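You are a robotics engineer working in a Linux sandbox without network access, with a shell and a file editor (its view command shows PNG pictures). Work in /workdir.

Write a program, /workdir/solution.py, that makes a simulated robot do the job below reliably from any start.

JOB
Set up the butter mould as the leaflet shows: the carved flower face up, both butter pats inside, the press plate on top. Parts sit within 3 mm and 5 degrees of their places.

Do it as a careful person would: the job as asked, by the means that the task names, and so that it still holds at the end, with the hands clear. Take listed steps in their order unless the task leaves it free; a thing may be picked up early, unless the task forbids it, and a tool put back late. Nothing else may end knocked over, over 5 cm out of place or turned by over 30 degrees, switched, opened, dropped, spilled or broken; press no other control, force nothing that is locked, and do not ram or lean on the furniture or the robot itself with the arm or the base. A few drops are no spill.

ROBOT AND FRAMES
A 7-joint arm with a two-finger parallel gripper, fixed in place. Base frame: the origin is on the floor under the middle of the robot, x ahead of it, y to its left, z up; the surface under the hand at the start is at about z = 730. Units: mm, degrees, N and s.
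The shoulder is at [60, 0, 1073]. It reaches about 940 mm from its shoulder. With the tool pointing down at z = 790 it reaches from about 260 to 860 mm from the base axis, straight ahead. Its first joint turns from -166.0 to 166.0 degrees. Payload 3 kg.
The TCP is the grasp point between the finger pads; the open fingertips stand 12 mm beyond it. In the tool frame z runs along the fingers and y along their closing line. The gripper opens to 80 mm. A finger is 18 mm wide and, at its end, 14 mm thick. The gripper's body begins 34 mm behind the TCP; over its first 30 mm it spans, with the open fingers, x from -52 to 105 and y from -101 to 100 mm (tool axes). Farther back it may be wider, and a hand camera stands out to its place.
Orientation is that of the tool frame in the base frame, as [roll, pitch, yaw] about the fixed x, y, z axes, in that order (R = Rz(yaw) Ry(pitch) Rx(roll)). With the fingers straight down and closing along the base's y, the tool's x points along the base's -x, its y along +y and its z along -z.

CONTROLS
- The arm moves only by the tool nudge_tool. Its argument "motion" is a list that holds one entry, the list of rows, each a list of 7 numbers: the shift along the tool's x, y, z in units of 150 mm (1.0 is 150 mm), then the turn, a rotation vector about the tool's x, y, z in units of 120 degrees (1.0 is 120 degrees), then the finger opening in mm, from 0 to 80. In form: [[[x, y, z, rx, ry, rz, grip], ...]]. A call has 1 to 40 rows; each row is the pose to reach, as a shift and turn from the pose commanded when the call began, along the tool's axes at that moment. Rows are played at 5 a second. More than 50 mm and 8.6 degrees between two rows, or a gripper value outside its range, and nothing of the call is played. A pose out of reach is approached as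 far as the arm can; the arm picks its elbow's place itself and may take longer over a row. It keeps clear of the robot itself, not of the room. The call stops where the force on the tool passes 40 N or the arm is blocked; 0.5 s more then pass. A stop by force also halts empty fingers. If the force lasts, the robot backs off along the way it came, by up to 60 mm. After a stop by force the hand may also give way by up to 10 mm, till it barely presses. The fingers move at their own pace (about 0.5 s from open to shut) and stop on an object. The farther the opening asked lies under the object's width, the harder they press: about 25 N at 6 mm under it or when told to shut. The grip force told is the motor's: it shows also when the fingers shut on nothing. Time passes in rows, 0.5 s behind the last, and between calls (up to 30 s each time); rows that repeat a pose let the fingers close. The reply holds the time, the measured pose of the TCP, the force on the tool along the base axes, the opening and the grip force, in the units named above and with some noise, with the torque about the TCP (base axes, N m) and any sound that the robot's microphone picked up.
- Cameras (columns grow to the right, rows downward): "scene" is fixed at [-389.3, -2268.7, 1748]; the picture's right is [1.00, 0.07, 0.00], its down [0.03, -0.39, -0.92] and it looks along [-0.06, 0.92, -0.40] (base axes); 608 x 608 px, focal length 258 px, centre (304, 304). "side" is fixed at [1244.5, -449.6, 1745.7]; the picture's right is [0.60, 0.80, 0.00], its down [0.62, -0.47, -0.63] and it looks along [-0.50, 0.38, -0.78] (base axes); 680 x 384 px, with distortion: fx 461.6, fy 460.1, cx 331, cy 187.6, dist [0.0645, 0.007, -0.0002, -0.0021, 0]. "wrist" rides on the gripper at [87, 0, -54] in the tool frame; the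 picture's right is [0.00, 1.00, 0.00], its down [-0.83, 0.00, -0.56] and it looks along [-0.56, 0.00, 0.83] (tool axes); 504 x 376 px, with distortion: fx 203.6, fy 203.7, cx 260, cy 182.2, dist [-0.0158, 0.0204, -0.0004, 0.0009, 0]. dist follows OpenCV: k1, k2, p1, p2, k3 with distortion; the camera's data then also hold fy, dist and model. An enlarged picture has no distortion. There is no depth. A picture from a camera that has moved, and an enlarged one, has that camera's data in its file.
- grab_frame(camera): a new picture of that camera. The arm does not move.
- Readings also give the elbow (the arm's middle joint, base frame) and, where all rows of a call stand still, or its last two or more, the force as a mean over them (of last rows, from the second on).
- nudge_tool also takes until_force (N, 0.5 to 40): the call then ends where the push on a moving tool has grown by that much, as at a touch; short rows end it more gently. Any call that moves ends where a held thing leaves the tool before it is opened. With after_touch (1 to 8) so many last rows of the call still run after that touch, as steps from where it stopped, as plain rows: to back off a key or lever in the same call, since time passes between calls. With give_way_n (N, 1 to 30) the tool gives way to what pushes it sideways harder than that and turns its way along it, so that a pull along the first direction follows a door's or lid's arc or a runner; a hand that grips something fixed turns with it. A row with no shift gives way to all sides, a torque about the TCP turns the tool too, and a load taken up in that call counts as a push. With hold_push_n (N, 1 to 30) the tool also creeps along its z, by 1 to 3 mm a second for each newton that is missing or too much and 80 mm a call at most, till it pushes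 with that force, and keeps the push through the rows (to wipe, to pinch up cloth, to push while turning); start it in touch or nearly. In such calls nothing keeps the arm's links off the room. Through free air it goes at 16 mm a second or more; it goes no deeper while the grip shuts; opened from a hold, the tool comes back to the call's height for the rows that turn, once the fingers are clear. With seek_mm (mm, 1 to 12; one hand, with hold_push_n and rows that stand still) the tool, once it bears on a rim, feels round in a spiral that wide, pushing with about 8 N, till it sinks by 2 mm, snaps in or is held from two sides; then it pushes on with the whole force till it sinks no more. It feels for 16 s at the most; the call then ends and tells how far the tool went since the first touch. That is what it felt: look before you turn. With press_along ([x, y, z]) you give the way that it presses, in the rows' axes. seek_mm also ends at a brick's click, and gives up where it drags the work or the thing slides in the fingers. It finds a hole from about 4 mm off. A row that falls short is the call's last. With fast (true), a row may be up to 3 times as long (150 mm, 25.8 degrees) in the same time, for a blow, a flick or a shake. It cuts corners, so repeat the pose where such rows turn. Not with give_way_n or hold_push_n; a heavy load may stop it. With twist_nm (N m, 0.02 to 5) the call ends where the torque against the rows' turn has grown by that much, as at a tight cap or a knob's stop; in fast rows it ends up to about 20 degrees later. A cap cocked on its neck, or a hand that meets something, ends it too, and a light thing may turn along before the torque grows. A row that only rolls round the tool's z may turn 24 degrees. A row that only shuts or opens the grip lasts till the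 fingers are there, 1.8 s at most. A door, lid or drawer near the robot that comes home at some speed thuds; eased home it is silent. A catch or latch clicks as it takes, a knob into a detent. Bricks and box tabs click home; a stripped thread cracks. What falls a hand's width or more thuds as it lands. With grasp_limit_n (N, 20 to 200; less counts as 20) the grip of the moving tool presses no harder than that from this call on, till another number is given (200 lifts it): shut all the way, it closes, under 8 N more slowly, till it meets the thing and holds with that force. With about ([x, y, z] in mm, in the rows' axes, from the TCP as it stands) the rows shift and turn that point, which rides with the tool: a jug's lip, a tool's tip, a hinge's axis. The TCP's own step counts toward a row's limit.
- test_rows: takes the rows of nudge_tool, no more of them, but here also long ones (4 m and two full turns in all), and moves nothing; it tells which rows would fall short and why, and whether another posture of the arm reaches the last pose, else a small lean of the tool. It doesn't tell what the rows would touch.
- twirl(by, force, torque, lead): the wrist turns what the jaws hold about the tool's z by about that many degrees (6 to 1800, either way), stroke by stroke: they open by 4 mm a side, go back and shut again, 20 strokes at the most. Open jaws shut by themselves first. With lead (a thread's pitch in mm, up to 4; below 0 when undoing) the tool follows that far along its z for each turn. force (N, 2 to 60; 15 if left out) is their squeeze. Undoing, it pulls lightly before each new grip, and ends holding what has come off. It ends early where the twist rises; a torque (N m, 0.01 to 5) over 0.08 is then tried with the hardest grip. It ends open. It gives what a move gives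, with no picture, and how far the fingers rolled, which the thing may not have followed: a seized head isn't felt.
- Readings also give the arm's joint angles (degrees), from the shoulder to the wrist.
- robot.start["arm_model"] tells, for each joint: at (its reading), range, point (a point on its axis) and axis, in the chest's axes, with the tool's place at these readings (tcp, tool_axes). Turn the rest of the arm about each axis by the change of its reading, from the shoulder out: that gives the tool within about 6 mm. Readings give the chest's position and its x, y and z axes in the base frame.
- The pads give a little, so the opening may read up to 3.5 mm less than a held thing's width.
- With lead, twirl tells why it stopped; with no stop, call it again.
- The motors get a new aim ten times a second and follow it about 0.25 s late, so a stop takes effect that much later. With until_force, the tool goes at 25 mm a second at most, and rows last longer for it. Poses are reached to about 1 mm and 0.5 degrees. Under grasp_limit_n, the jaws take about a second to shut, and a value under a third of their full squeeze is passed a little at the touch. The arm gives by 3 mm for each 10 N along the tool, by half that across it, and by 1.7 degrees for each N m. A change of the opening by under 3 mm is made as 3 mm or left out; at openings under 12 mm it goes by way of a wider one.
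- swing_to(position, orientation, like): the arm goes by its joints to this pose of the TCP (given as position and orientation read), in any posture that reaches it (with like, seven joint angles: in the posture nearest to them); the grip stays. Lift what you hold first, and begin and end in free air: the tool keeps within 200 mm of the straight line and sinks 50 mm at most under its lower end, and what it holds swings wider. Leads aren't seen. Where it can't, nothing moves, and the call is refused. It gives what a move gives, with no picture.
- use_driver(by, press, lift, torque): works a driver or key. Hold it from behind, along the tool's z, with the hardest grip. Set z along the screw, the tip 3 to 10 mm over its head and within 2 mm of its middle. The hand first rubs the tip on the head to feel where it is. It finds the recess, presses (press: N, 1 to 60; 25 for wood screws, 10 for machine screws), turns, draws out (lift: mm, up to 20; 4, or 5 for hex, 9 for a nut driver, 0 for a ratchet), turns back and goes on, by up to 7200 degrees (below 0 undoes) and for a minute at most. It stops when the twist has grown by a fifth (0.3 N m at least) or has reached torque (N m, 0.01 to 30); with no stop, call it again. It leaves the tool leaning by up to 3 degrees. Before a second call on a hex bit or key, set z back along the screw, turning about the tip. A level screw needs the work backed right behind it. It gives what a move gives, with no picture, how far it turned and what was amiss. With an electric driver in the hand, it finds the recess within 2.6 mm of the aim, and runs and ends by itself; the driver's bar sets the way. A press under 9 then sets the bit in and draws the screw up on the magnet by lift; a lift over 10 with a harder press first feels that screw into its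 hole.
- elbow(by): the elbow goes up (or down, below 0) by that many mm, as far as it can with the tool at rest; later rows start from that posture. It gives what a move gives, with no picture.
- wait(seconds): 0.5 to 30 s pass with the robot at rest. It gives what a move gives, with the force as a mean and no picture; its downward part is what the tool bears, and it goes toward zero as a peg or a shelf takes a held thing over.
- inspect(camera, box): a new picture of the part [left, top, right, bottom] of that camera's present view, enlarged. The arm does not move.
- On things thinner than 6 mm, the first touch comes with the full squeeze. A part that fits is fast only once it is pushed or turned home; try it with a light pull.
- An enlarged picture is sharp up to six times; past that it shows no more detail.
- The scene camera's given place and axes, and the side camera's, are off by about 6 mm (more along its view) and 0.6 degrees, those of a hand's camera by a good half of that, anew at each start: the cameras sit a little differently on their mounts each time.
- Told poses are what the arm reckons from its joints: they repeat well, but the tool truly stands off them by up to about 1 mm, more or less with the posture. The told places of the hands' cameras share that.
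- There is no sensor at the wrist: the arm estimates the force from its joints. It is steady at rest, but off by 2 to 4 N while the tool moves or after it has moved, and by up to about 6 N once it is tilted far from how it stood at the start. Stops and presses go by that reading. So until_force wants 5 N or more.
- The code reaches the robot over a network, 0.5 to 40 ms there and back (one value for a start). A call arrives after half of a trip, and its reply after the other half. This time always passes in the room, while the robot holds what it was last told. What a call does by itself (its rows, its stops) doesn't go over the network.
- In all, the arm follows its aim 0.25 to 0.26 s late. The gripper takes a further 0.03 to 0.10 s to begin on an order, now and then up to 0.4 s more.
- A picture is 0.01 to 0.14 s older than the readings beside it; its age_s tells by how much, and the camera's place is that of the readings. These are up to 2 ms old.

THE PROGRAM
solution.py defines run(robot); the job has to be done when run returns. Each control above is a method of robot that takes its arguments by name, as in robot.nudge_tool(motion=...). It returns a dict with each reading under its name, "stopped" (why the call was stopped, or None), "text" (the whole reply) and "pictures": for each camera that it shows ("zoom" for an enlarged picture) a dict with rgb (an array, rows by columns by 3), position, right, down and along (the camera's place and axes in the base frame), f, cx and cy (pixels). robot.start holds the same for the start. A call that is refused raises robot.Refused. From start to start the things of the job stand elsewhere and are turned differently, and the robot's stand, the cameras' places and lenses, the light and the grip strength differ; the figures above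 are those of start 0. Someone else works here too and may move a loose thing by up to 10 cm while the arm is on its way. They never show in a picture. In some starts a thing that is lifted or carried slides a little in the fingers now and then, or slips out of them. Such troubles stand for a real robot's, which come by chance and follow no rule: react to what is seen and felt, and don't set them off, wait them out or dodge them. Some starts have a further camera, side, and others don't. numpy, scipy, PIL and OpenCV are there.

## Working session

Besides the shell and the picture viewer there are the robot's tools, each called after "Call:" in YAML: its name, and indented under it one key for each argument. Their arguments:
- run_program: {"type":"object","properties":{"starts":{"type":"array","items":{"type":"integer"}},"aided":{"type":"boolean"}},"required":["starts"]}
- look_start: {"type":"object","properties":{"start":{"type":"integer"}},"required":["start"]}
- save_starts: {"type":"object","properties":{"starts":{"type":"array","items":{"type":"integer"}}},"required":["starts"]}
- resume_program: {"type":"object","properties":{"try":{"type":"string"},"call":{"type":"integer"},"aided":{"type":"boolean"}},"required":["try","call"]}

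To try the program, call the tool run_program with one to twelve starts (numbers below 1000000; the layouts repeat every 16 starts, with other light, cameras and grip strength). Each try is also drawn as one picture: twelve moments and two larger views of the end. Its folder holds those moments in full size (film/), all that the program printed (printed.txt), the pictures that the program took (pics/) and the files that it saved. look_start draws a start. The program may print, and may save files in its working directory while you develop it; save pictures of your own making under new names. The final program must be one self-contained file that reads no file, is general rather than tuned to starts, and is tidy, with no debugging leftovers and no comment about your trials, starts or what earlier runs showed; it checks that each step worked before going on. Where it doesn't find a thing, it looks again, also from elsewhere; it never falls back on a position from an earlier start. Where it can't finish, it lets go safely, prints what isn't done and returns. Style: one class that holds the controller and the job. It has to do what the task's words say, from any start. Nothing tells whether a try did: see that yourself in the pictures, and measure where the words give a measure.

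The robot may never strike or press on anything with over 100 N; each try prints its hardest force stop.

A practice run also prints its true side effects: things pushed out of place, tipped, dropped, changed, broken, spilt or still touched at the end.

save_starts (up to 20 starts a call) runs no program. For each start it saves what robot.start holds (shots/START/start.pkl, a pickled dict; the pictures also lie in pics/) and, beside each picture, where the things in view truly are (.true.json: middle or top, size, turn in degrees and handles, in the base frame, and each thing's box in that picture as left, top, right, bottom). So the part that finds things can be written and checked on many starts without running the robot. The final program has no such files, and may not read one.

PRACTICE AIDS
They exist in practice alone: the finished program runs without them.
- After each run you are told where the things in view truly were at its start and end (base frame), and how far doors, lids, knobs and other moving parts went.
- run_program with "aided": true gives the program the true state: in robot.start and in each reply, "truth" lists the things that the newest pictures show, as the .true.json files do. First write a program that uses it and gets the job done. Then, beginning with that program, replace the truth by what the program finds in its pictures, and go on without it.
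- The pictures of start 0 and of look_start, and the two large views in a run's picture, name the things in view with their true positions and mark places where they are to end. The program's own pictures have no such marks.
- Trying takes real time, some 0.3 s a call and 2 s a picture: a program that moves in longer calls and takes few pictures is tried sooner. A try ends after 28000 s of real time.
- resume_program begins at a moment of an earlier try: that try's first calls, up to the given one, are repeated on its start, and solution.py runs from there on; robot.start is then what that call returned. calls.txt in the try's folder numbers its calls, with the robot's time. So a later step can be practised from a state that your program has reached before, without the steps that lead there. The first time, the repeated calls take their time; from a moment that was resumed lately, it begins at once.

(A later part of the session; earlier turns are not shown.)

```bash
cd /workdir; sed -n 1,400p src/job.py
```

```text
# ---------------------------------------------------------------- the job

# The leaflet's steps, each with its seats in the mould's frame.
STEPS = {
    "flower": [shift(z=30)],
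    "side": [shift(0, 34, 20) @ turn("z", 180), shift(0, -34, 20)],
    "end": [shift(59.5 * s, 0, 30) for s in BOTH],
    "clamp": [shift(84 * s, 0, 60) for s in BOTH],
    "pat": [shift(26.5 * s, 0, 44) for s in BOTH],
    "press": [shift(z=86)],
}
NAMES = {"flower": "flower plate", "side": "side board", "end": "end board", "clamp": "clamp",
         "pat": "butter pat", "press": "press plate"}
HIDDEN_BY = {"flower": "side", "end": "press", "pat": "press"}

# How far a part may seem to be from its seat, in mm and degrees. Slots hold all but the last two in place.
TOLERANCE = {**dict.fromkeys(STEPS, (3.6, 4.5)), "pat": (2.3, 4.0), "press": (2.8, 4.0)}

# How each part finds its way in: the sway along and across the mould, then stations of (offset
# across, height over the seat, tilt). A tilted part enters with one end, which then guides the other.
ENTRIES = {
    "flower": ((1.2, 1.2), [(0, 9, 0), (0, 3, 0)]),
    "side": ((1.5, 1.2), [(-2.5, 16, 0), (0, 12.5, 0), (0, 6, 0)]),
    "end": ((1.5, 0), [(-1.5, 73, -6), (-1.5, 66, -6), (1.2, 65, -6), (1.2, 60, -2), (0, 57, 0)]),
    "clamp": ((1.5, 0), [(1, 42, -5), (1, 24, -5), (-1, 23, -5), (-1, 18, 0), (0, 15, 0), (0, 8, 0)]),
    "pat": ((0, 0), [(0, 57, 0), (0, 48, 0)]),
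    "press": ((1.5, 1.2), [(0, 14, 0), (0, 4, 0)]),
}
PAT_FALL = 26.0
RACK_SLOTS = {"side": [shift(-255, y, 2) for y in (27, 83)], "end": [shift(x, -75, 2) for x in (-262, -318)]}

# The middles of the zones that are looked at, in the work board's frame: along the board, and on the table before it.
CENTRE = (0, -35, 25)
ZONES = [(x, y, 25) for y in (-35, -240) for x in (0, -270, 270)]

FIRM_SQUEEZE, SOFT_SQUEEZE = 8.0, 3.0
FIRM_PUSH, SOFT_PUSH = 8.0, 5.0
TOUCH, PATIENCE = 7.0, 20


def step_of(part):
    return list(STEPS).index(part.kind)


def way_in(kind, attempt):
    """A part's poses in its seat's frame from above the rim to just inside, with a sway that dies out.

    Later attempts sway wider and lead with the other end in turn.
    """
    sway, stations = (np.array(values, float) for values in ENTRIES[kind])
    if attempt % 2 and stations[:, 2].any():
        stations *= (-1, 1, -1)
    star = np.array([(0, 0), (1, 1), (0, 0), (-1, -1), (0, 0), (1, -1), (0, 0), (-1, 1)]) * min(1 + attempt / 4, 1.8)
    heights = np.arange(stations[0, 1], stations[-1, 1], -0.25 if sway.any() else -5)
    offsets, tilts = (np.interp(-heights, -stations[:, 1], stations[:, column]) for column in (0, 2))
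    sways = np.resize(star, (len(heights), 2)) * sway * np.minimum((heights - stations[-1, 1]) / 2.5, 1)[:, None]
    way = [shift(x, y + offset, z) @ turn("x", tilt) for (x, y), offset, z, tilt in zip(sways, offsets, heights, tilts)]
    return [*way, shift(z=stations[-1, 1])]


class ButterMould:
    """Holds what is known of the work place, moves the arm and does the job.

    A step that goes wrong raises RuntimeError; the job then takes stock and goes on from what it sees.
    """

    def __init__(self, robot):
        self.robot, start = robot, robot.start
        self.read(start)
        self.aim, self.opening = self.tool, 80.0
        picture = start["pictures"]["wrist"]
        self.optics = Record(f=picture["f"], centre=np.array([picture["cx"], picture["cy"]]),
                             size=np.array(picture["rgb"].shape[1::-1]))
        self.mount, self.mount_error = inverse(self.tool) @ camera_pose(picture), np.eye(4)
        self.lens = tuple(self.mount[:3, 3])
        self.shoulder = start["chest position"] + start["arm_model"]["point"][0] @ np.array(start["chest axes"])
        self.sole_tint = np.zeros(3, np.float32)
        self.board = self.leaflet = self.sole = self.held = self.grip = self.width = self.way_back = None
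        self.parts, self.earlier, self.failed_tools = [], {}, []

    # ------------------------------------------------------------ moving

    def read(self, reply):
        self.tool = pose(reply["position"], Rotation.from_euler("xyz", reply["orientation"], degrees=True).as_matrix())
        self.gap, self.swivel = reply["finger_gap"], reply["joint angles"][2]

    def play(self, path, **limits):
        """Plays a short path in one call. Returns whether a touch ended it."""
        rows = [[*(to_step(inverse(self.aim) @ at) / ([150] * 3 + [120] * 3)).tolist(), float(self.opening)]
                for at in path]
        reply = self.robot.nudge_tool(motion=[rows + rows[-1:]], **limits)
        self.read(reply)
        distance, angle = apart(path[-1], self.tool)
        trust = 1 if reply["stopped"] or distance > 2.5 or angle > 1.5 else 0.3
        self.aim = path[-1] @ from_step(trust * to_step(inverse(path[-1]) @ self.tool))
        if self.held and ("left the tool" in str(reply["stopped"]) or self.gap < self.opening + 1):
            part, self.held = self.held, None
            self.lose(part, "slipped out of the fingers")
        if reply["stopped"] and "until_force" not in limits:
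            raise RuntimeError(f"the arm was stopped: {reply['stopped']}")
        if not reply["stopped"] and "hold_push_n" not in limits and (distance > 10 or angle > 4):
            raise RuntimeError("the arm fell short of a pose")
        return bool(reply["stopped"])

    def move(self, *targets, stride=35.0, **limits):
        """Goes straight from pose to pose. Returns whether a touch ended the way."""
        path = []
        for start, end in zip([self.aim, *targets], targets):
            path += route(start, end, self.shoulder, stride)
        return any(self.play(path[at:at + 20], **limits) for at in range(0, len(path), 20))

    def feel(self, *targets, force=TOUCH):
        """Moves slowly until a touch. Returns whether there was one."""
        return self.move(*targets, stride=6, until_force=force)

    def rise(self, height, stride=6):
        self.move(shift(z=height) @ self.aim, stride=stride)

    def set_opening(self, opening):
        self.opening = opening
        self.play([self.aim] * 4)

    def cross(self, target):
        """Goes over everything in the way to a pose, or to a safe height above it."""
        points = hand_points(round(max(self.gap, self.opening)), self.lens)
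        if self.held:
            points = np.vstack([points, carry(self.grip, self.held.shape.skin)])
        way = np.array([self.aim, *route(self.aim, target, self.shoulder, 12)])
        ground = widened(self.ground(self.held), 20)
        np.maximum(ground.heights, 54, out=ground.heights)
        safe = (way[:, 2, 3] - headroom(ground, way, points)).max() + (18 if self.held else 30)
        start, end = (shift(z=max(safe - at[2, 3], 0)) @ at for at in (self.aim, target))
        self.move(start, end, stride=25 if self.held else 40)
        if abs(self.swivel) > 20:
            self.read(self.robot.elbow(by=150))

    def travel(self, target):
        """Goes over everything in the way, and slowly down to a pose."""
        self.cross(target)
        if self.aim[2, 3] > target[2, 3] + 1.5 and self.feel(target):
            raise RuntimeError("something was in the way")

    # ------------------------------------------------------------ what is known

    def bodies(self, *left_out):
        """Everything known to stand on the table."""
        known = [self.board, self.leaflet, self.sole, *self.parts]
        return [body for body in known if body and not any(body is other for other in left_out)]

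    def ground(self, *left_out):
        return height_map(self.board.pose, self.bodies(*left_out))

    def seated(self, *kinds):
        return [part for part in self.parts if part.seat is not None and part.kind in kinds]

    def loose(self, *kinds):
        return [part for part in self.parts if part.seat is None and part.kind in kinds]

    def open_seats(self, kind):
        return [seat for seat in range(len(STEPS[kind])) if all(part.seat != seat for part in self.seated(kind))]

    def on_mould(self, part):
        points = carry(inverse(self.sole.pose) @ part.pose, part.shape.skin)
        return inside(points, box(-105, 105, -58, 58, 20, 300)[None]).any()

    def lacking(self):
        return [kind for kind, seats in STEPS.items() if sum(part.kind == kind for part in self.parts) < len(seats)]

    def forget(self, part):
        self.parts = [other for other in self.parts if other is not part]

    def lose(self, part, how):
        self.forget(part)
        raise RuntimeError(f"the {NAMES[part.kind]} {how}")

    def seat_pose(self, part, seat):
        """A seat's pose, turned the way that is nearest to how a part lies."""
        quarters = own_turns(part.kind, NEARLY_SAME[part.kind] if part.kind in NEARLY_SQUARE else [])
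        places = [self.sole.pose @ STEPS[part.kind][seat] @ half @ quarter
                  for half, quarter in product(alike(part.kind), quarters)]
        return min(places, key=lambda place: apart(place, part.pose)[1])

    def misfit(self, part, seat):
        """How far a part is from a seat, in mm and degrees."""
        middle = pose(part.shape.middle)
        return apart(self.seat_pose(part, seat) @ middle, part.pose @ middle)

    def note_seat(self, part):
        """Counts a part as seated if it lies within the tolerance of a seat that is open to it."""
        part.seat = None
        for seat in self.open_seats(part.kind):
            if (self.misfit(part, seat) <= TOLERANCE[part.kind]).all():
                part.seat, part.pose = seat, self.seat_pose(part, seat)

    # ------------------------------------------------------------ seeing

    def view_of(self, picture):
        """A wrist picture made ready for fitting."""
        rgb, told = picture["rgb"].astype(np.float32), camera_pose(picture)
        red, green, blue = np.log(cv2.GaussianBlur(rgb, (0, 0), 1.2) + 4).transpose(2, 0, 1)
        hand = hand_boxes(self.gap, self.lens)[:-1] + [[-1.0], [1.0]]
        return Record(told=told, camera=told @ self.mount_error, f=picture["f"],
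                      centre=np.array([picture["cx"], picture["cy"]]) - 0.5, image=cv2.GaussianBlur(rgb, (0, 0), 0.9),
                      tints=np.dstack([red + blue - 2 * green, blue - red, green]) - self.sole_tint,
                      hand=Record(pose=self.tool, shape=Record(boxes=hand, bounds=bounds_of(hand))))

    def look(self, *bodies, points=()):
        """A view from where the hand is, enlarged to hold just the given bodies and points."""
        points, size = [*points, *(corner for body in bodies for corner in corners_of(body))], self.optics.size
        middle, half = size / 2, size / 2
        if points:
            self.optics.camera = self.tool @ self.mount @ self.mount_error
            pixels = np.clip(project(self.optics, points), 0, size)
            half = size / 2 * np.clip(((np.ptp(pixels, axis=0) + 40) / size).max(), 0.25, 1)
            middle = np.clip((pixels.min(0) + pixels.max(0)) / 2, half, size - half)
        frame = np.rint(np.r_[middle - half, middle + half]).astype(int).tolist()
        return self.view_of(self.robot.inspect(camera="wrist", box=frame)["pictures"]["zoom"])

    def face(self, point, roll, distance, slant, pitch=0):
        """Brings the camera to look at a point, from a side given by the last joint's angle."""
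        yaw = turn("z", heading(point - self.shoulder) - roll)
        sight = carry(yaw @ turn("y", -slant), -UP)
        tool = pose(point - distance * sight) @ yaw @ pose(rotation=DOWN) @ turn("y", pitch) @ inverse(pose(self.lens))
        ground, points = widened(self.ground(), 25), hand_points(80, self.lens)
        np.maximum(ground.heights, 80, out=ground.heights)
        for _ in range(60):
            stretch = posture(tool, self.shoulder).stretch
            if not 260 < stretch < FULL_STRETCH - 25:
                tool = pose(np.sign(400 - stretch) * 10 * unit((tool[:3, 3] - self.shoulder) * [1, 1, 0])) @ tool
            elif headroom(ground, tool, points) < 30:
                tool = shift(z=10) @ tool
        self.opening = 80.0
        self.cross(tool)
        self.move(tool)

    def find_mould(self):
        """Finds the work board and the sole, and with the sole the camera's true place on the hand."""
        for bearing in (None, 0, 45, -45, 0):
            if bearing is None:
                view = self.view_of(self.robot.start["pictures"]["wrist"])
            else:
                height = TABLE_HEIGHT + 380
                self.move(shift(z=height - self.aim[2, 3]) @ self.aim, turn("z", bearing) @ pose((400, 0, height), DOWN))
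                view = self.look()
            board, match = find_work_board(view)
            if match < 0.08:
                continue
            self.board = Record(shape=WORK_BOARD, pose=board)
            self.leaflet = Record(shape=LEAFLET_ZONE, pose=board @ LEAFLET_PLACE)
            self.face(board[:3, 3], 0, 400, 25)
            views = [self.look()]
            board = find_work_board(views[0])[0]
            sole = fit(views, SOLE, board @ shift(y=-10), (15, 15, 3, 0.5, 0.5, 3), [])
            if sole.support < 0.6:
                sole = find_shifted(views, SOLE, board, [])
            if sole.support < 0.6:
                continue
            for roll, slant, pitch in ((0, 45, -20), (80, 50, -25), (70, 10, 15), (-90, 50, -25), (-90, 0, 25), (-175, 15, 0)):
                self.face(carry(sole.pose, 30 * UP), roll, 260, slant, pitch)
                views.append(self.look(sole))
            result = calibrate(views[1:], sole.pose)
            if result:
                self.mount_error, sole.pose = result
                for view in views:
                    view.camera = view.told @ self.mount_error
                board = shift(z=sole.pose[2, 3] - board[2, 3]) @ board
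                self.sole, self.board = sole, fit(views, WORK_BOARD, board, (8, 8, 0.05, 0.01, 0.01, 2), [sole])
                self.sole_tint = np.median(np.vstack(upward_tints(views, sole, [])), axis=0)
                return views
        raise RuntimeError("the mould's sole was not found")

    def find_leaflet(self, views):
        """Narrows the room kept for the leaflet to where it stands, if the views show that."""
        guesses = [self.board.pose @ shift(x) for x in range(-80, 121, 40)]
        fits = [fit(views, LEAFLET, guess @ LEAFLET_PLACE, (15, 8, 0.5, 0.3, 0.3, 2), self.bodies(self.leaflet),
                    guess @ pose(LEAFLET_PLACE[:3, 3])) for guess in guesses]
        found = max(fits, key=lambda found: found.support)
        if found.support > 0.75 and found.points > 100:
            self.leaflet = found

    def see_mould(self, views, far=False):
        """Follows the sole, and all that sits on it, to where the views show it. Returns whether they do."""
        mould, back = [self.sole, *self.seated(*STEPS)], inverse(self.sole.pose)
        shape = joined([body.shape for body in mould], [back @ body.pose for body in mould])
        others = self.bodies(*mould)
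        flat = self.board.pose @ from_step(to_step(inverse(self.board.pose) @ self.sole.pose) * [1, 1, 0, 0, 0, 1])
        for spread in ((1, 1, 0.5, 0.1, 0.1, 0.4), (6, 6, 0.5, 0.1, 0.1, 3)):
            found = fit(views, shape, flat, spread, others, flat)
            if found.support > 0.7:
                break
        if far and found.support < 0.65:
            found = find_shifted(views, shape, flat, others)
        if found.support < 0.6:
            return False
        for body in mould:
            body.pose = found.pose @ back @ body.pose
        for view in views if len(views) > 1 else []:
            seen = fit([view], shape, found.pose, (1, 1, 1, 0.2, 0.2, 0.2), others)
            if seen.support > 0.7:
                view.camera = found.pose @ inverse(seen.pose) @ view.camera
        return True

    def level(self, part, views):
        """Lays a part's pose flat on what it stands on, if the views agree with that."""
        flat = levelled(part.pose, middle_of(part))
        foot = corners_of(Record(shape=part.shape, pose=flat))[:, 2].min() - self.board.pose[2, 3]
        lack = min((height - foot for height in ((2,) if part.racked else (-BOARD_THICKNESS, 0, 30, 44))), key=abs)
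        if apart(flat, part.pose)[1] < 4.5 and abs(lack) < 4:
            spread = (2, 2, 0.3, 0.2, 0.2, 2) if part.racked else (2, 2, 0.03, 0.03, 0.03, 2)
            found = fit(views, part.shape, shift(z=lack) @ flat, spread, self.bodies(part), pose(middle_of(part)))
            if found.support > part.support - (0.25 if lack > 0 else 0.1):
                part.pose = found.pose

    def confirm(self, part, views, spread):
        """Fits a known part anew. Returns whether it is still there, or None if the views don't show it."""
        others = self.bodies(part)
        found = fit(views, part.shape, part.pose, spread, others, pose(middle_of(part)))
        if found.points < 20:
            return None
        plain = found.support > 0.9 and found.points > 100
        if found.support < 0.6 or not plain and colour_match(part.kind, views, found, others) < 0.25:
            return False
        if part.kind == "flower" and not carving_agrees(views, found, others):
            return False
        part.pose, part.support = found.pose, found.support
        return True

    def find_racked(self, kind, views):
        """A board of a kind that stands in a slot of its rack and is not yet known; None if there is none."""
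        slots = [self.board.pose @ slot for slot in RACK_SLOTS.get(kind, [])]
        slots = [slot for slot in slots if all(apart(slot, part.pose)[0] > 20 for part in self.parts)]
        found = identify(kind, views, slots, (5, 5, 1, 1.5, 1.5, 2), self.bodies())
        if found and abs(found.pose[2, 2]) < 0.5:
            found.pose = found.pose @ own_turns(kind, NEARLY_SAME[kind])[1]
        return found

    def find_loose(self, kind, views, fallen):
        """The best fit of one more part of a kind, upright or if asked also fallen; None if there is none."""
        bodies, groups = self.bodies(), []
        for view in views:
            add_depth(view, bodies)
        if kind not in RACK_SLOTS:
            maps = [evidence(kind, view, None) for view in views]
            groups += silhouettes(SHAPES[kind], views, maps, self.board.pose, fallen=False)
        if fallen:
            maps = [evidence(kind, view, view.earlier) for view in views]
            groups += silhouettes(SHAPES[kind], views, maps, self.board.pose, fallen=True)
            groups.append([self.sole.pose @ STEPS[kind][seat] for seat in self.open_seats(kind)])
        finds = [identify(kind, views, guesses, (6, 6, 5, 5, 5, 6), bodies) for guesses in groups]
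        return max(filter(None, finds), key=lambda found: found.score, default=None)

    def discover(self, views, fallen):
        """Looks in the views for the parts that are lacking, if asked also for fallen ones."""
        for kind in ("side", "end", "pat", "clamp", "flower", "press"):
            while kind in self.lacking():
                racked = self.find_racked(kind, views)
                found = racked or self.find_loose(kind, views, fallen)
                if not found:
                    break
                found.kind, found.racked, found.seat, found.aside = kind, found is racked, None, False
                self.parts.append(found)
                self.level(found, views)
                self.note_seat(found)

    def scan(self, zone):
        """Wide views of a zone from three sides. In the centre, an enlarged view of the mould follows each."""
        views, square = [], carry(self.board.pose, zone + lattice((-200, 200), (-200, 200), [0]))
        for roll in (70, -15, -110):
            self.face(square.mean(0), roll, 340, 20)
            views.append(self.look(points=square))
            if zone == CENTRE:
                views.append(self.look(self.sole, *filter(self.on_mould, self.parts)))
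        for view, earlier in zip_longest(views, self.earlier.get(zone, [])):
            view.earlier = earlier
        return views

    def remember(self, scans):
        """Keeps the views of some zones to tell later what has changed there, provided that all they show is known."""
        if not self.lacking():
            for view in chain(*scans.values()):
                add_depth(view, self.bodies())
                view.earlier = None
            self.earlier.update(scans)

    def scan_mould(self):
        """Scans the centre and follows the mould to where it stands."""
        for _ in range(2):
            views = self.scan(CENTRE)
            if self.see_mould(views[1::2]):
                return views
            self.see_mould(views[::2], far=True)
        raise RuntimeError("the mould was not found")

    def first_survey(self):
        """Finds the mould, the parts and the leaflet."""
        views = self.find_mould()
        scans = {zone: self.scan(zone) for zone in ZONES[:3]}
        views += chain(*scans.values())
        self.discover([*chain(*scans.values())], fallen=False)
```

```bash
cd /workdir; sed -n 401,800p src/job.py
```

```text
        self.find_leaflet(views)
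        self.remember(scans)

    def survey(self, near):
        """Takes stock anew: at the mould, and then zone by zone, from a point outwards, until no part is lacking."""
        scans = {CENTRE: self.scan_mould()}
        near = carry(inverse(self.board.pose), near)
        zones = sorted(ZONES, key=lambda zone: np.linalg.norm(near - zone) - zone[1])
        for zone in zones:
            scans[zone] = scans.get(zone) or self.scan(zone)
            self.check_loose(carry(self.board.pose, zone), scans[zone])
            self.discover([*chain(*scans.values())], fallen=True)
            if zone == zones[0] and not self.check_built(scans[CENTRE][1::2]):
                self.discover([*chain(*scans.values())], fallen=True)
            if not self.lacking():
                break
        self.remember(scans)

    def check_loose(self, middle, views):
        """Measures the loose parts round a point anew, and forgets those that are no longer there."""
        for part in self.loose(*STEPS):
            if np.linalg.norm(middle_of(part) - middle) < 260 and not self.on_mould(part):
                there = self.confirm(part, views, (3, 3, 2, 2, 2, 3))
                if there:
                    self.level(part, views)
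                elif there is False:
                    self.forget(part)

    def check_built(self, views):
        """Checks each part on the mould that others don't hide. Returns whether all of them are still there."""
        built, count = sorted(filter(self.on_mould, self.parts), key=step_of, reverse=True), len(self.parts)
        for part in built:
            if part.seat is None or all(other.kind != HIDDEN_BY.get(part.kind) for other in built):
                self.check_part(part, views)
        return len(self.parts) == count

    def check_mould(self):
        """Looks the mould over from three sides."""
        views = self.scan_mould()
        self.check_built(views[1::2])
        self.remember({CENTRE: views})

    def check_part(self, part, views):
        """Measures a part that was put in its seat, and notes whether it sits there."""
        place, others = part.pose, self.bodies(part)
        there = self.confirm(part, views, (2, 2, 1.5, 2, 2, 2))
        if there is False or there and part.support < 0.75:
            found = identify(part.kind, views, [place], (6, 6, 6, 7, 7, 6), others)
            if found and (not there or found.support > max(part.support + 0.05, 0.82)):
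                part.pose, part.support = found.pose, found.support
            elif not there:
                self.forget(part)
        self.note_seat(part)

    def see_grip(self, view):
        """Measures how the held part lies in the hand."""
        part, others = self.held, self.bodies(self.held)
        shape, spreads = part.shape, np.array([(1.2, 0.6, 1.2, 0.4, 1.2, 0.4), (6, 0.6, 6, 0.4, 10, 0.4)])
        if part.kind == "press":
            spreads[:, [3, 5]] = 1.5
        if part.kind == "pat":
            spreads[0] = 4, 0.6, 4, 0.03, 0.03, 0.4
            give = np.abs(self.grip[1, :3]) * (self.width - self.gap - 0.3) / 2
            shape = make_shape(shape.bounds + [give, -give], bevel=shape.bevel)
        fits = [fit([view], shape, self.tool @ self.grip, spread, others, self.tool) for spread in spreads]
        found = fits[1] if fits[1].support > fits[0].support + 0.05 else fits[0]
        if found.support < 0.5:
            raise RuntimeError(f"the {NAMES[part.kind]} could not be made out in the hand")
        part.pose, self.grip = found.pose, inverse(self.tool) @ found.pose

    def true_seat(self, kind, seat, view):
        """A seat's pose, fitted to the side boards where a view shows them."""
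        nominal = self.sole.pose @ STEPS[kind][seat]
        if kind in ("flower", "side"):
            return nominal
        along = [STEPS[kind][seat][0, 3]] if kind in ("end", "clamp") else [-59.5, 59.5]
        meant, seen = [], []
        for board in self.seated("side"):
            found = fit([view], board.shape, board.pose, (0.7, 0.7, 0.3, 0.5, 0.1, 0.3), self.bodies(board))
            if found.support < 0.6:
                found = fit([view], board.shape, board.pose, (0.7, 0.5, 0.3, 1.3, 0.1, 0.3), self.bodies(board), board.pose)
            if found.points > 60 and found.support < 0.45:
                raise RuntimeError("a side board is out of place")
            points = [(x * STEPS["side"][board.seat][0, 0], 0, 76) for x in along]
            meant += list(carry(board.pose, points))
            seen += list(carry(found.pose, points))
        meant, seen = (np.array(points)[:, :2] @ [1, 1j] for points in (meant, seen))
        angle = np.angle(np.vdot(meant - meant.mean(), seen - seen.mean()), deg=True)
        return (shift(seen.mean().real, seen.mean().imag) @ turn("z", angle)
                @ shift(-meant.mean().real, -meant.mean().imag) @ nominal)

    def see_work(self, seat):
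        """Measures the held part and its seat in one picture. Returns the seat's pose, or None if the mould has gone."""
        self.held.pose = self.tool @ self.grip
        view = self.look(self.held, self.sole)
        self.see_grip(view)
        return self.true_seat(self.held.kind, seat, view) if self.see_mould([view]) else None

    def seek_mould(self):
        """Looks for the mould from higher up, with a part in the hand."""
        views = []
        self.rise(80, stride=15)
        for back in (0, 90):
            self.cross(pose(-back * unit((self.aim[:3, 3] - self.shoulder) * [1, 1, 0])) @ self.aim)
            self.held.pose = self.tool @ self.grip
            views.append(self.look())
        if not self.see_mould(views, far=True):
            raise RuntimeError("the mould is no longer where it was")

    # ------------------------------------------------------------ taking and putting down

    def plan(self, part, targets):
        return plan_transfer(part, targets, self.ground(part), self.shoulder, self.lens, self.failed_tools)

    def look_closely(self, part, tool):
        """Measures a part from above a pose of the tool."""
        self.opening = 80.0
        self.travel(shift(z=corners_of(part)[:, 2].max() + 55 - tool[2, 3]) @ tool)
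        views = [self.look(part)]
        if not self.confirm(part, views, (4, 4, 2, 3, 3, 3)):
            self.lose(part, "is no longer where it was")
        if part.kind in NEARLY_SQUARE and not part.racked and not self.on_mould(part):
            found = best_fit(part.kind, views, [part.pose], (1.5, 1.5, 1, 1, 1, 1), self.bodies(part))
            part.pose = found.pose if found else part.pose
        self.level(part, views)

    def pick(self, part, plan, targets):
        """Looks at a part from close by, takes it and lifts it. Returns the plan as carried out, if one is left."""
        name = NAMES[part.kind]
        for _ in range(3):
            self.look_closely(part, plan.tool)
            earlier, plan = plan, self.plan(part, targets)
            if not plan:
                return None
            if (apart(earlier.tool, plan.tool) < (25, 20)).all():
                break
        away = way_out(plan.tool[:3, 1])
        above = pose((corners_of(part)[:, 2].max() + 30 - plan.tool[2, 3]) * away) @ plan.tool
        if apart(earlier.tool, plan.tool)[1] > 20:
            self.cross(above)
        self.set_opening(plan.opening)
        self.failed_tools.append(plan.tool)
        if self.feel(above, plan.tool) and apart(self.tool, plan.tool)[0] > 2.5:
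            raise RuntimeError(f"the hand met something on its way to the {name}")
        self.set_opening(plan.width - (SOFT_SQUEEZE if part.kind == "pat" else FIRM_SQUEEZE))
        if not -4 < self.gap - plan.width < 3:
            self.set_opening(plan.opening)
            raise RuntimeError(f"the fingers missed the {name}")
        self.failed_tools.pop()
        self.grip = from_step(to_step(inverse(self.tool) @ plan.tool) * [1, 0, 1, 0, 1, 0]) @ inverse(plan.grip)
        self.held, self.width, self.way_back, part.racked = part, plan.width, away @ self.tool[:3, :3], False
        self.move(pose(18 * away) @ self.aim, stride=4)
        return plan

    def let_go(self, opening, away=UP):
        """Opens the fingers, draws them off the part in a direction, and lifts the hand."""
        part, self.held = self.held, None
        part.pose = self.tool @ self.grip
        self.set_opening(opening)
        for direction in (away, UP):
            distance = ((corners_of(part) - self.aim[:3, 3]) @ direction).max() + 20
            if distance > 2:
                self.move(pose(distance * direction) @ self.aim, stride=6)
        self.opening = 80.0
        self.rise(45, stride=15)

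    def set_down(self, target, release):
        """Stands the held part on a free spot and checks that it stays there."""
        part = self.held
        self.travel(shift(z=25) @ target @ inverse(self.grip))
        part.pose = self.tool @ self.grip
        self.see_grip(self.look(part))
        self.feel(*(shift(z=height) @ target @ inverse(self.grip) for height in (15, -5)))
        self.let_go(release, unit(np.maximum(self.tool[:3, :3] @ self.way_back, (-1, -1, 0.05))))
        part.aside = True
        views = [self.look(part)]
        if not self.confirm(part, views, (4, 4, 3, 3, 3, 4)):
            self.lose(part, "did not stay where it was put")
        self.level(part, views)

    def carry_aside(self, part, stances):
        """Takes a part to a free spot in one of some stances. Returns whether there was a way."""
        targets = handy_places(part, stances, self.ground(part), self.shoulder, self.lens)
        plan = self.plan(part, targets)
        plan = plan and self.pick(part, plan, targets)
        if plan:
            self.set_down(plan.target, plan.release)
        return plan is not None

    def slide(self, part, target=None):
        """Slides a low part with the fingertips, to a target or into the open. Returns whether there was a way."""
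        for looked in (False, True):
            plan = plan_slide(part, self.ground(part), self.shoulder, self.lens, target)
            if not plan:
                return False
            if not looked:
                self.look_closely(part, plan.way[0])
        self.set_opening(plan.opening)
        if self.feel(*(shift(z=height) @ plan.way[0] for height in (25, 2.5))):
            raise RuntimeError(f"the hand met something on its way to the {NAMES[part.kind]}")
        for stretch in ([plan.way[0]] * 6, *np.array_split(plan.way, len(plan.way) // 20 + 1)):
            self.play(shift(z=self.aim[2, 3] - plan.way[0][2, 3]) @ stretch, press_along=(-self.aim[2, :3]).tolist(),
                      hold_push_n=SOFT_PUSH if part.kind == "pat" else FIRM_PUSH)
            if not -6 < plan.way[0][2, 3] - self.tool[2, 3] < plan.sinking + 6:
                break
        self.rise(20 + plan.sinking)
        self.opening = 80.0
        self.rise(50, stride=15)
        views = [self.look(*(Record(shape=part.shape, pose=place) for place in plan.places))]
        found = identify(part.kind, views, plan.places, (8, 8, 1, 1, 1, 6), self.bodies(part))
        if not found:
            self.lose(part, "was not seen after sliding it")
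        part.pose, part.support = found.pose, found.support
        self.level(part, views)
        return True

    def make_way(self, part):
        """Brings a part that can't go straight to its seat one step nearer to that."""
        choices = [] if part.aside and upright(part) else [[np.eye(4)]]
        if not upright(part):
            choices += [next_stances(part)] * (len(next_stances(part)) > 1) + [[stance_of(part)]] * (not part.aside)
        if any(self.carry_aside(part, stances) for stances in choices) or self.slide(part):
            return
        for other in sorted(self.loose(*STEPS), key=lambda other: distance_between(part, other)):
            if 0 < distance_between(part, other) < 170 and not other.racked and not other.aside:
                if self.carry_aside(other, [stance_of(other)]) or self.slide(other):
                    return
        raise RuntimeError(f"there is no way to take the {NAMES[part.kind]}")

    def free_hand(self):
        """Puts down what is held, or opens the fingers a little, and lifts the hand."""
        part = self.held
        if not part:
            self.set_opening(min(self.gap + 8, 80))
            self.rise(max(TABLE_HEIGHT + 170 - self.aim[2, 3], 5), stride=10)
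            return
        part.pose = self.tool @ self.grip
        ground = self.ground(part)
        places = spare_places(part, [stance_of(part)], ground, self.shoulder)
        plan = best_placing(part.shape, inverse(self.grip)[None], 0, self.width, places, with_margins(ground),
                            self.shoulder, self.lens)
        if np.isfinite(plan.cost):
            self.set_down(plan.target, plan.release)
        else:
            self.feel(shift(z=TABLE_HEIGHT - self.aim[2, 3]) @ self.aim)
            self.let_go(min(self.width + 8, 80))

    # ------------------------------------------------------------ building

    def seat_targets(self, kind, seat):
        lift = shift(z=PAT_FALL if kind == "pat" else 0)
        return [lift @ self.sole.pose @ STEPS[kind][seat] @ turned for turned in alike(kind)]

    def choose(self, kind):
        """The next part of a kind, its seat and the plan to take it there, such that the other is served well too."""
        loose, seats = self.loose(kind), self.open_seats(kind)
        if not loose:
            raise RuntimeError(f"a {NAMES[kind]} was not found")
        plans = {(index, seat): self.plan(part, self.seat_targets(kind, seat)) if upright(part) else None
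                 for (index, part), seat in product(enumerate(loose), seats)}
        costs = {pair: plan.cost if plan else 100 for pair, plan in plans.items()}
        pairs = min((list(enumerate(order)) for order in permutations(seats, len(loose))),
                    key=lambda pairs: sum(costs[pair] for pair in pairs))
        index, seat = min(pairs, key=lambda pair: (not self.on_mould(loose[pair[0]]), costs[pair]))
        return loose[index], seat, plans[index, seat]

    def insert(self, plan, seat):
        """Works the held part into its seat and lowers it; backs out and tries anew where it catches."""
        part, kind = self.held, self.held.kind
        turned = min(alike(kind), key=lambda turned: apart(self.sole.pose @ STEPS[kind][seat] @ turned, plan.target)[1])
        place = None
        for attempt in range(6):
            way = [at @ turned for at in way_in(kind, attempt)]
            above = shift(z=max(32 - ENTRIES[kind][1][0][1], 12)) @ way[0]
            if place is None:
                self.cross(self.sole.pose @ STEPS[kind][seat] @ above @ inverse(self.grip))
                place = self.see_work(seat)
            if place is None:
                self.seek_mould()
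                continue
            for at in (above, way[0]):
                if place is not None and not self.feel(place @ at @ inverse(self.grip)):
                    place = self.see_work(seat)
            if place is not None and not self.feel(*(place @ at @ inverse(self.grip) for at in way), force=2 * TOUCH):
                place = self.see_work(seat)
                if place is not None and (apart(place @ way[-1], part.pose) < 2.8).all() and self.lower(place @ turned, plan.release):
                    return
            self.rise(max((self.sole.pose @ STEPS[kind][seat] @ above)[2, 3] - (self.aim @ self.grip)[2, 3], 3), stride=4)
        raise RuntimeError(f"the {NAMES[kind]} would not go in")

    def lower(self, place, release):
        """Lowers the held part to a place, a pat as far as the fingers can follow. Returns whether it got there."""
        if self.held.kind == "pat":
            tool = levelled(place, place[:3, 3]) @ inverse(self.grip)
            ground = widened(self.ground(self.held), 1)
            goal = shift(z=1.5 - headroom(ground, tool, hand_points(release, self.lens))) @ tool
            self.feel(goal)
        else:
            goal = shift(z=place[2, 3] - (self.aim @ self.grip)[2, 3]) @ self.aim
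            self.feel(shift(z=-3) @ goal)
        return self.tool[2, 3] - goal[2, 3] < 2.5

    def check_placed(self, part, seat):
        """Looks whether a part sits in its seat."""
        part.pose = self.seat_pose(part, seat)
        self.check_mould()
        if part.seat is None:
            raise RuntimeError(f"the {NAMES[part.kind]} does not sit in its place")

    def advance(self, kind):
        """Puts one more part of a kind in its place, or makes way for that."""
        for part, seat in product(self.loose(kind), self.open_seats(kind)):
            place = self.seat_pose(part, seat)
            sunk = kind == "pat" and abs(middle_of(part)[2] - carry(place, part.shape.middle)[2]) < 2.5
            if sunk and upright(part) and self.misfit(part, seat)[0] < 29 and self.slide(part, place):
                return self.check_placed(part, seat)
        for part in sorted(self.loose(*STEPS), key=step_of, reverse=True):
            if part.kind != kind and self.on_mould(part):
                self.make_way(part)
                return self.check_mould()
        part, seat, plan = self.choose(kind)
        plan = plan and self.pick(part, plan, self.seat_targets(kind, seat))
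        if not plan:
            return self.make_way(part)
        self.insert(plan, seat)
        self.let_go(plan.release)
        return self.check_placed(part, seat)

    def undone(self):
        return [kind for kind in STEPS if self.open_seats(kind)]

    def build(self, near):
        """Takes stock and does the steps that are left."""
        if not self.sole:
            self.first_survey()
        if self.lacking() or near is not None:
            self.survey(self.tool[:3, 3] if near is None else near)
        for _ in range(30):
            if not self.undone():
                return
            self.advance(self.undone()[0])
        raise RuntimeError("the work makes no headway")

    def work(self):
        """Does the job, going on after setbacks, and leaves the hand empty and clear."""
        near = None
        for _ in range(PATIENCE):
            try:
                if self.held or self.aim[2, 3] < TABLE_HEIGHT + 165:
                    self.free_hand()
                self.build(near)
                break
            except (RuntimeError, self.robot.Refused) as setback:
                print(f"Setback: {setback}.")
                near = self.tool[:3, 3]
        self.withdraw()
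        if self.undone():
            print("Not done:", ", ".join(NAMES[kind] for kind in self.undone()))
        else:
            print("The butter mould is set up.")

    def withdraw(self):
        for _ in range(3):
            try:
                self.free_hand()
                if not self.held:
                    return
            except (RuntimeError, self.robot.Refused) as setback:
                print(f"Setback: {setback}.")


def run(robot):
    ButterMould(robot).work()
```

```bash
cd /workdir; cat src/dev.py; cat tmp/ed.py tmp/lib.py tmp/rec.py tmp/st.py tmp/brief.sh; ls runs | tail -20
```

```text
# ================================================================ development logging
import pickle, time, traceback
np.set_printoptions(precision=2, suppress=True, linewidth=220)
_log = open("log.txt", "w")
_rec = dict(views=[], fits=[])
def LOG(*a):
    print(*a, file=_log, flush=True)
_names = {id(v): k for k, v in SHAPES.items()}
_names.update({id(SOLE): "sole", id(LEAFLET): "leaflet", id(LEAFLET_ZONE): "zone", id(WORK_BOARD): "board"})
_fit = fit
_job = None
def rel(T):
    return to_step(inverse(_job.sole.pose) @ T) if _job.sole else to_step(T)
def fit(views, shape, expected, spread, bodies, frame=None):
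    r = _fit(views, shape, expected, spread, bodies, frame)
    ids = [v.id for v in views]
    name = _names.get(id(shape), "mould")
    _rec["fits"].append(dict(views=ids, name=name, pose=r.pose.copy(), expected=expected.copy(), support=r.support, spread=spread,
                             shape=dict(vars(shape)) if name == "mould" and len(_rec["fits"]) < 3000 else None,
                             frame=frame, bodies=[(_names.get(id(b.shape)), b.pose.copy()) for b in bodies]))
    LOG(f"      fit#{len(_rec['fits'])-1}", name, "v", ids if len(ids) < 5 else f"{ids[0]}..{ids[-1]}", *([] if name == "mould" else [rel(r.pose)]), "d", to_step(inverse(expected) @ r.pose), f"s={r.support:.2f} e={r.error:.2f} n={r.points}")
    return r
def _wrap(name, show):
    f = getattr(ButterMould, name)
    def g(self, *a, **k):
        if name not in ("plan", "misfit", "see_work"):
            LOG(f"> {name}", *[x if isinstance(x, (str, int, float)) else getattr(x, "kind", "") for x in a], f"t={self.time:.0f} call={_calls[0]} cpu={time.process_time() - _t0:.0f}")
        try:
            r = f(self, *a, **k)
        except Exception as e:
            LOG(f"! {name}: {e!r}")
            raise
        t = show and show(self, a, r)
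        if t: LOG(f"< {name}", t)
        return r
    setattr(ButterMould, name, g)
def _plan(p):
    return "none" if not p else f"cost={p.cost:.2f} grip={to_step(p.grip @ pose(rotation=DOWN))} w={p.width} open={p.opening} rel={p.release} target={rel(p.target)}"
for _n, _s in dict(find_mould=lambda s, a, r: f"{to_step(s.sole.pose)} E={to_step(s.mount_error)} tint={s.sole_tint} board={rel(s.board.pose)}",
                   survey=lambda s, a, r: "".join(f"\n   {p.kind} {rel(p.pose)} seat={p.seat} racked={p.racked}" for p in s.parts),
                   first_survey=lambda s, a, r: "".join(f"\n   {p.kind} {rel(p.pose)} seat={p.seat} racked={p.racked}" for p in s.parts),
                   find_loose=lambda s, a, r: f"{a[0]} " + (f"{rel(r.pose)} mid {middle_of(r)} s={r.support:.2f} c={r.colour:.2f} e={r.error:.2f} n={r.points}" if r else "None"),
                   plan=lambda s, a, r: _plan(r), pick=lambda s, a, r: f"gap={s.gap} at {to_step(a[0].pose)}", insert=lambda s, a, r: f"held at {rel(s.tool @ s.grip)}",
                   see_work=lambda s, a, r: f"seat {None if r is None else rel(r)} grip {to_step(inverse(s.grip) @ pose(rotation=DOWN))}",
                   lower=lambda s, a, r: f"{r} {rel(s.tool @ s.grip)}", misfit=lambda s, a, r: f"{a[0].kind} {r}" if r[0] < 15 else "",
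                   let_go=None, advance=None, build=None, make_way=None, carry_aside=lambda s, a, r: f"{r}", slide=lambda s, a, r: f"{r} {rel(a[0].pose)}",
                   set_down=None, free_hand=None, check_mould=None, seek_mould=None, check_placed=None).items():
    _wrap(_n, _s)
_read = ButterMould.read
def read(self, reply):
    _read(self, reply); self.time = reply["time"]; self.reply = reply
ButterMould.read = read
_play = ButterMould.play
def play(self, path, **limits):
    try:
        return _play(self, path, **limits)
    finally:
        r = self.reply; p = posture(self.tool, self.shoulder)
        LOG("    play", len(path), *[k[0] for k in limits], rel(self.tool)[:3], "err", to_step(inverse(path[-1]) @ self.tool)[:3], f"gap={self.gap} g={r['grasp_force']} F={r['contact_force']} str={p.stretch:.0f} J={[round(j) for j in r['joint angles']]}", (r["stopped"] or "")[:60],
            *[l[:100] for l in r["text"].split("\n") if any(w in l for w in ("sound", "heard", "thud", "reach", "microphone"))])
ButterMould.play = play
_view_of = ButterMould.view_of
def view_of(self, picture):
    v = _view_of(self, picture); v.id = len(_rec["views"])
    d = dict(picture); d["rgb"] = cv2.imencode(".png", d["rgb"])[1]
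    _rec["views"].append(dict(d, tool=self.tool, gap=self.gap, joints=self.reply["joint angles"]))
    return v
ButterMould.view_of = view_of
_calls = [0]
def _counted(robot):
    def count(f):
        def g(**k):
            _calls[0] += 1
            return f(**k)
        return g
    return Record(start=robot.start, Refused=robot.Refused, **{n: count(getattr(robot, n)) for n in ("nudge_tool", "inspect", "elbow", "wait")})
_build = ButterMould.build
def build(self, near):
    _rec.setdefault("states", {})[_calls[0]] = pickle.dumps({k: v for k, v in vars(self).items() if k not in ("robot", "reply", "earlier")})
    _rec.setdefault("earlier", {})[_calls[0]] = {z: [(v.id, v.camera, v.bodies) for v in vs] for z, vs in self.earlier.items()}
    return _build(self, near)
ButterMould.build = build
_remember = ButterMould.remember
def remember(self, scans):
    _remember(self, scans)
    for v in chain(*scans.values()):
        v.bodies = [(_names.get(id(b.shape)), b.pose.copy()) for b in self.bodies()]
ButterMould.remember = remember
_find_loose = ButterMould.find_loose
def find_loose(self, kind, views, fallen):
    if fallen:
        _rec.setdefault("searches", []).append(dict(kind=kind, call=_calls[0], state=pickle.dumps({k: v for k, v in vars(self).items() if k not in ("robot", "reply", "earlier")}),
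            views=[(v.id, v.camera, v.earlier and (v.earlier.id, v.earlier.camera, v.earlier.bodies)) for v in views]))
    return _find_loose(self, kind, views, fallen)
ButterMould.find_loose = find_loose
_t0 = time.process_time()
def run(robot):
    global _job, PATIENCE
    PATIENCE = 16
    _job = ButterMould(_counted(robot))
    try:
        _job.work()
    except Exception as e:
        LOG(traceback.format_exc()); print("CRASHED", repr(e))
    _rec.update(E=_job.mount_error, tint=_job.sole_tint, sole=_job.sole and _job.sole.pose, mount=_job.mount, board=_job.board and _job.board.pose)
    pickle.dump(_rec, open("rec.pkl", "wb"))
    print("views", len(_rec["views"]), f"cpu {time.process_time() - _t0:.0f}")
# forced drops, for practising the recovery
DROPS, FAR = {}, 0.3
_cross = ButterMould.cross
def cross(self, target):
    if not self.held or self.held.kind not in DROPS or _dropped.get(self.held.kind):
        return _cross(self, target)
    rng = np.random.default_rng(int(abs(self.shoulder.sum() * 1e3 + self.robot.start["pictures"]["wrist"]["f"] * 1e3 + self.sole.pose[0, 3] * 100)) + len(_dropped))
    _dropped[self.held.kind] = True
    if rng.random() > DROPS[self.held.kind]:
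        return _cross(self, target)
    way = route(self.aim, target, self.shoulder, 12)
    share = rng.uniform(0.25, 0.9) if rng.random() < FAR else rng.uniform(0, 0.25)
    mid = way[int(share * len(way))]
    _cross(self, shift(z=max(target[2, 3] - mid[2, 3], 0)) @ mid)
    self.move(self.aim @ turn("x", rng.uniform(-15, 15)) @ turn("y", rng.uniform(-8, 8)))
    part, self.held = self.held, None
    self.set_opening(80.0)
    self.lose(part, "was dropped for practice")
_dropped = {}
ButterMould.cross = cross
def sub(path, old, new):
    path='/workdir/src/'+path+'.py'; s=open(path).read()
    assert s.count(old)==1, (path, old, s.count(old))
    open(path,'w').write(s.replace(old,new))
def between(path, start, end, new):
    path='/workdir/src/'+path+'.py'; s=open(path).read()
    assert s.count(start)==1, (path, start, s.count(start))
    i=s.index(start); j=s.index(end,i+len(start)) if end else len(s)
    open(path,'w').write(s[:i]+new+s[j:])
import sys,time,pickle; sys.path[:0]=['/workdir/tmp']
for _f in ('geo','fit','plan'):
    try: exec(compile(open(f'/workdir/src/{_f}.py').read(),f'/workdir/src/{_f}.py','exec'))
    except FileNotFoundError: pass
from data import views as loadviews
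from show import mont
from truth import things, sole as truesole
np.set_printoptions(precision=2,suppress=True,linewidth=200)
def mk(c,E=np.eye(4),ref=0):
    told=camera_pose(c); rgb=c['rgb'].astype(np.float32)
    b=hand_boxes(c['gap'],np.zeros(3))[:-1]+[[-1.5],[1.5]]
    l=np.log(cv2.GaussianBlur(rgb,(0,0),1.2)+4)
    return Record(told=told,camera=told@E,f=c['f'],centre=np.array([c['cx'],c['cy']])-.5,rgb=c['rgb'],name=c.get('name'),
       hand=Record(pose=c['tool'],shape=Record(boxes=b,bounds=np.array([b[:,0].min(0),b[:,1].max(0)]))),
       image=cv2.GaussianBlur(rgb,(0,0),0.9),tints=np.dstack([l[...,0]+l[...,2]-2*l[...,1],l[...,2]-l[...,0],l[...,1]])-np.float32(ref))
def draw(v,items,bodies=(),im=None,col=(0,255,0)):
    im=v.rgb.copy() if im is None else im
    for b in items:
        l=outline(v,b.shape,b.pose,b.pose,[o for o in bodies if o is not b])
        for a in l.pixels: cv2.circle(im,tuple(int(x*8) for x in a),6,col,-1,cv2.LINE_AA,3)
    return im
KIND={'carved flower plate':'flower','grooved side board':'side','dark end board':'end','red clamp':'clamp','butter pat':'pat','knobbed press plate':'press','butter mould sole':'sole'}
def trueparts(s):
    out=[]
    for t in things(s):
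        if t['name'] in KIND:
            k=KIND[t['name']]; out.append((k,shift(*t['centre'])@turn('z',t['yaw'])@shift(z=-t['size'][2]/2),t['tilt']))
    return out
exec(open('/workdir/tmp/lib.py').read())
ALL=dict(SHAPES,sole=SOLE,leaflet=LEAFLET,zone=LEAFLET_ZONE,board=WORK_BOARD)
class Rec:
        s.d=pickle.load(open(f'/workdir/runs/{path}/rec.pkl','rb')); s.fits=s.d['fits']; s.cache={}
        if int(path[:3])<=25: t=s.d['tint']; s.d['tint']=np.float32([t[0]+t[1],t[1]-t[0],t[2]])
    def view(s,i):
        if i not in s.cache:
            c=dict(s.d['views'][i]); c['rgb']=cv2.imdecode(c['rgb'],1); s.cache[i]=mk(c,s.d['E'],s.d['tint']); s.cache[i].id=i
        return s.cache[i]
    def shape(s,k): f=s.fits[k]; return Record(**f['shape']) if f.get('shape') else ALL[f['name']]
    def bodies(s,k): return [Record(shape=ALL[n],pose=p,name=n) for n,p in s.fits[k]['bodies']]
    def showfit(s,k,which='pose',others=False):
        f=s.fits[k]; out=[]
        for i in f['views'][-3:]:
            v=s.view(i); im=draw(v,[Record(shape=s.shape(k),pose=f[which])],s.bodies(k))
            if others: im=draw(v,[b for b in s.bodies(k) if b.name not in('zone','board','leaflet')],s.bodies(k)+[Record(shape=s.shape(k),pose=f[which])],im,(255,0,255))
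            out.append(im)
        return out
if __name__=='__main__':
    r=Rec(sys.argv[1]); ims=[]
    for a in sys.argv[3:]:
        if a[0]=='v': ims.append(r.view(int(a[1:])).rgb)
        elif a[0]=='e': ims+=r.showfit(int(a[1:]),'expected')
        elif a[0]=='o': ims+=r.showfit(int(a[1:]),'pose',True)
        else: ims+=r.showfit(int(a))
    mont([i[::-1,::-1] for i in ims],int(sys.argv[2]),'/workdir/tmp/a.png')
exec(open('/workdir/tmp/rec.py').read().split("if __name__")[0])
exec(compile(open('/workdir/src/job.py').read(),'/workdir/src/job.py','exec'))
def state(run,call=None):
    b=Rec(run); S=b.d['states']; call=max(S) if call is None else call
    J=ButterMould.__new__(ButterMould); vars(J).update(pickle.loads(S[call]))
    for p in J.parts: p.shape=SHAPES[p.kind]
    return b,J
#!/bin/bash
grep -v "^    play\|^      fit" /workdir/runs/$1/log.txt | cut -c1-${2:-170} | grep -v "^> find_loose\|^> discover\|^< plan\|^> let_go\|^> lower\|^> insert\|^> pick\|^< insert\|^! advance\|^! build"
023_start4
023_start8
023_start9
024_start10
024_start14
024_start2
024_start4
024_start9
025_start16
025_start17
025_start19
025_start22
026_start16
026_start17
026_start19
026_start22
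027_start16
027_start17
027_start19
027_start22
```

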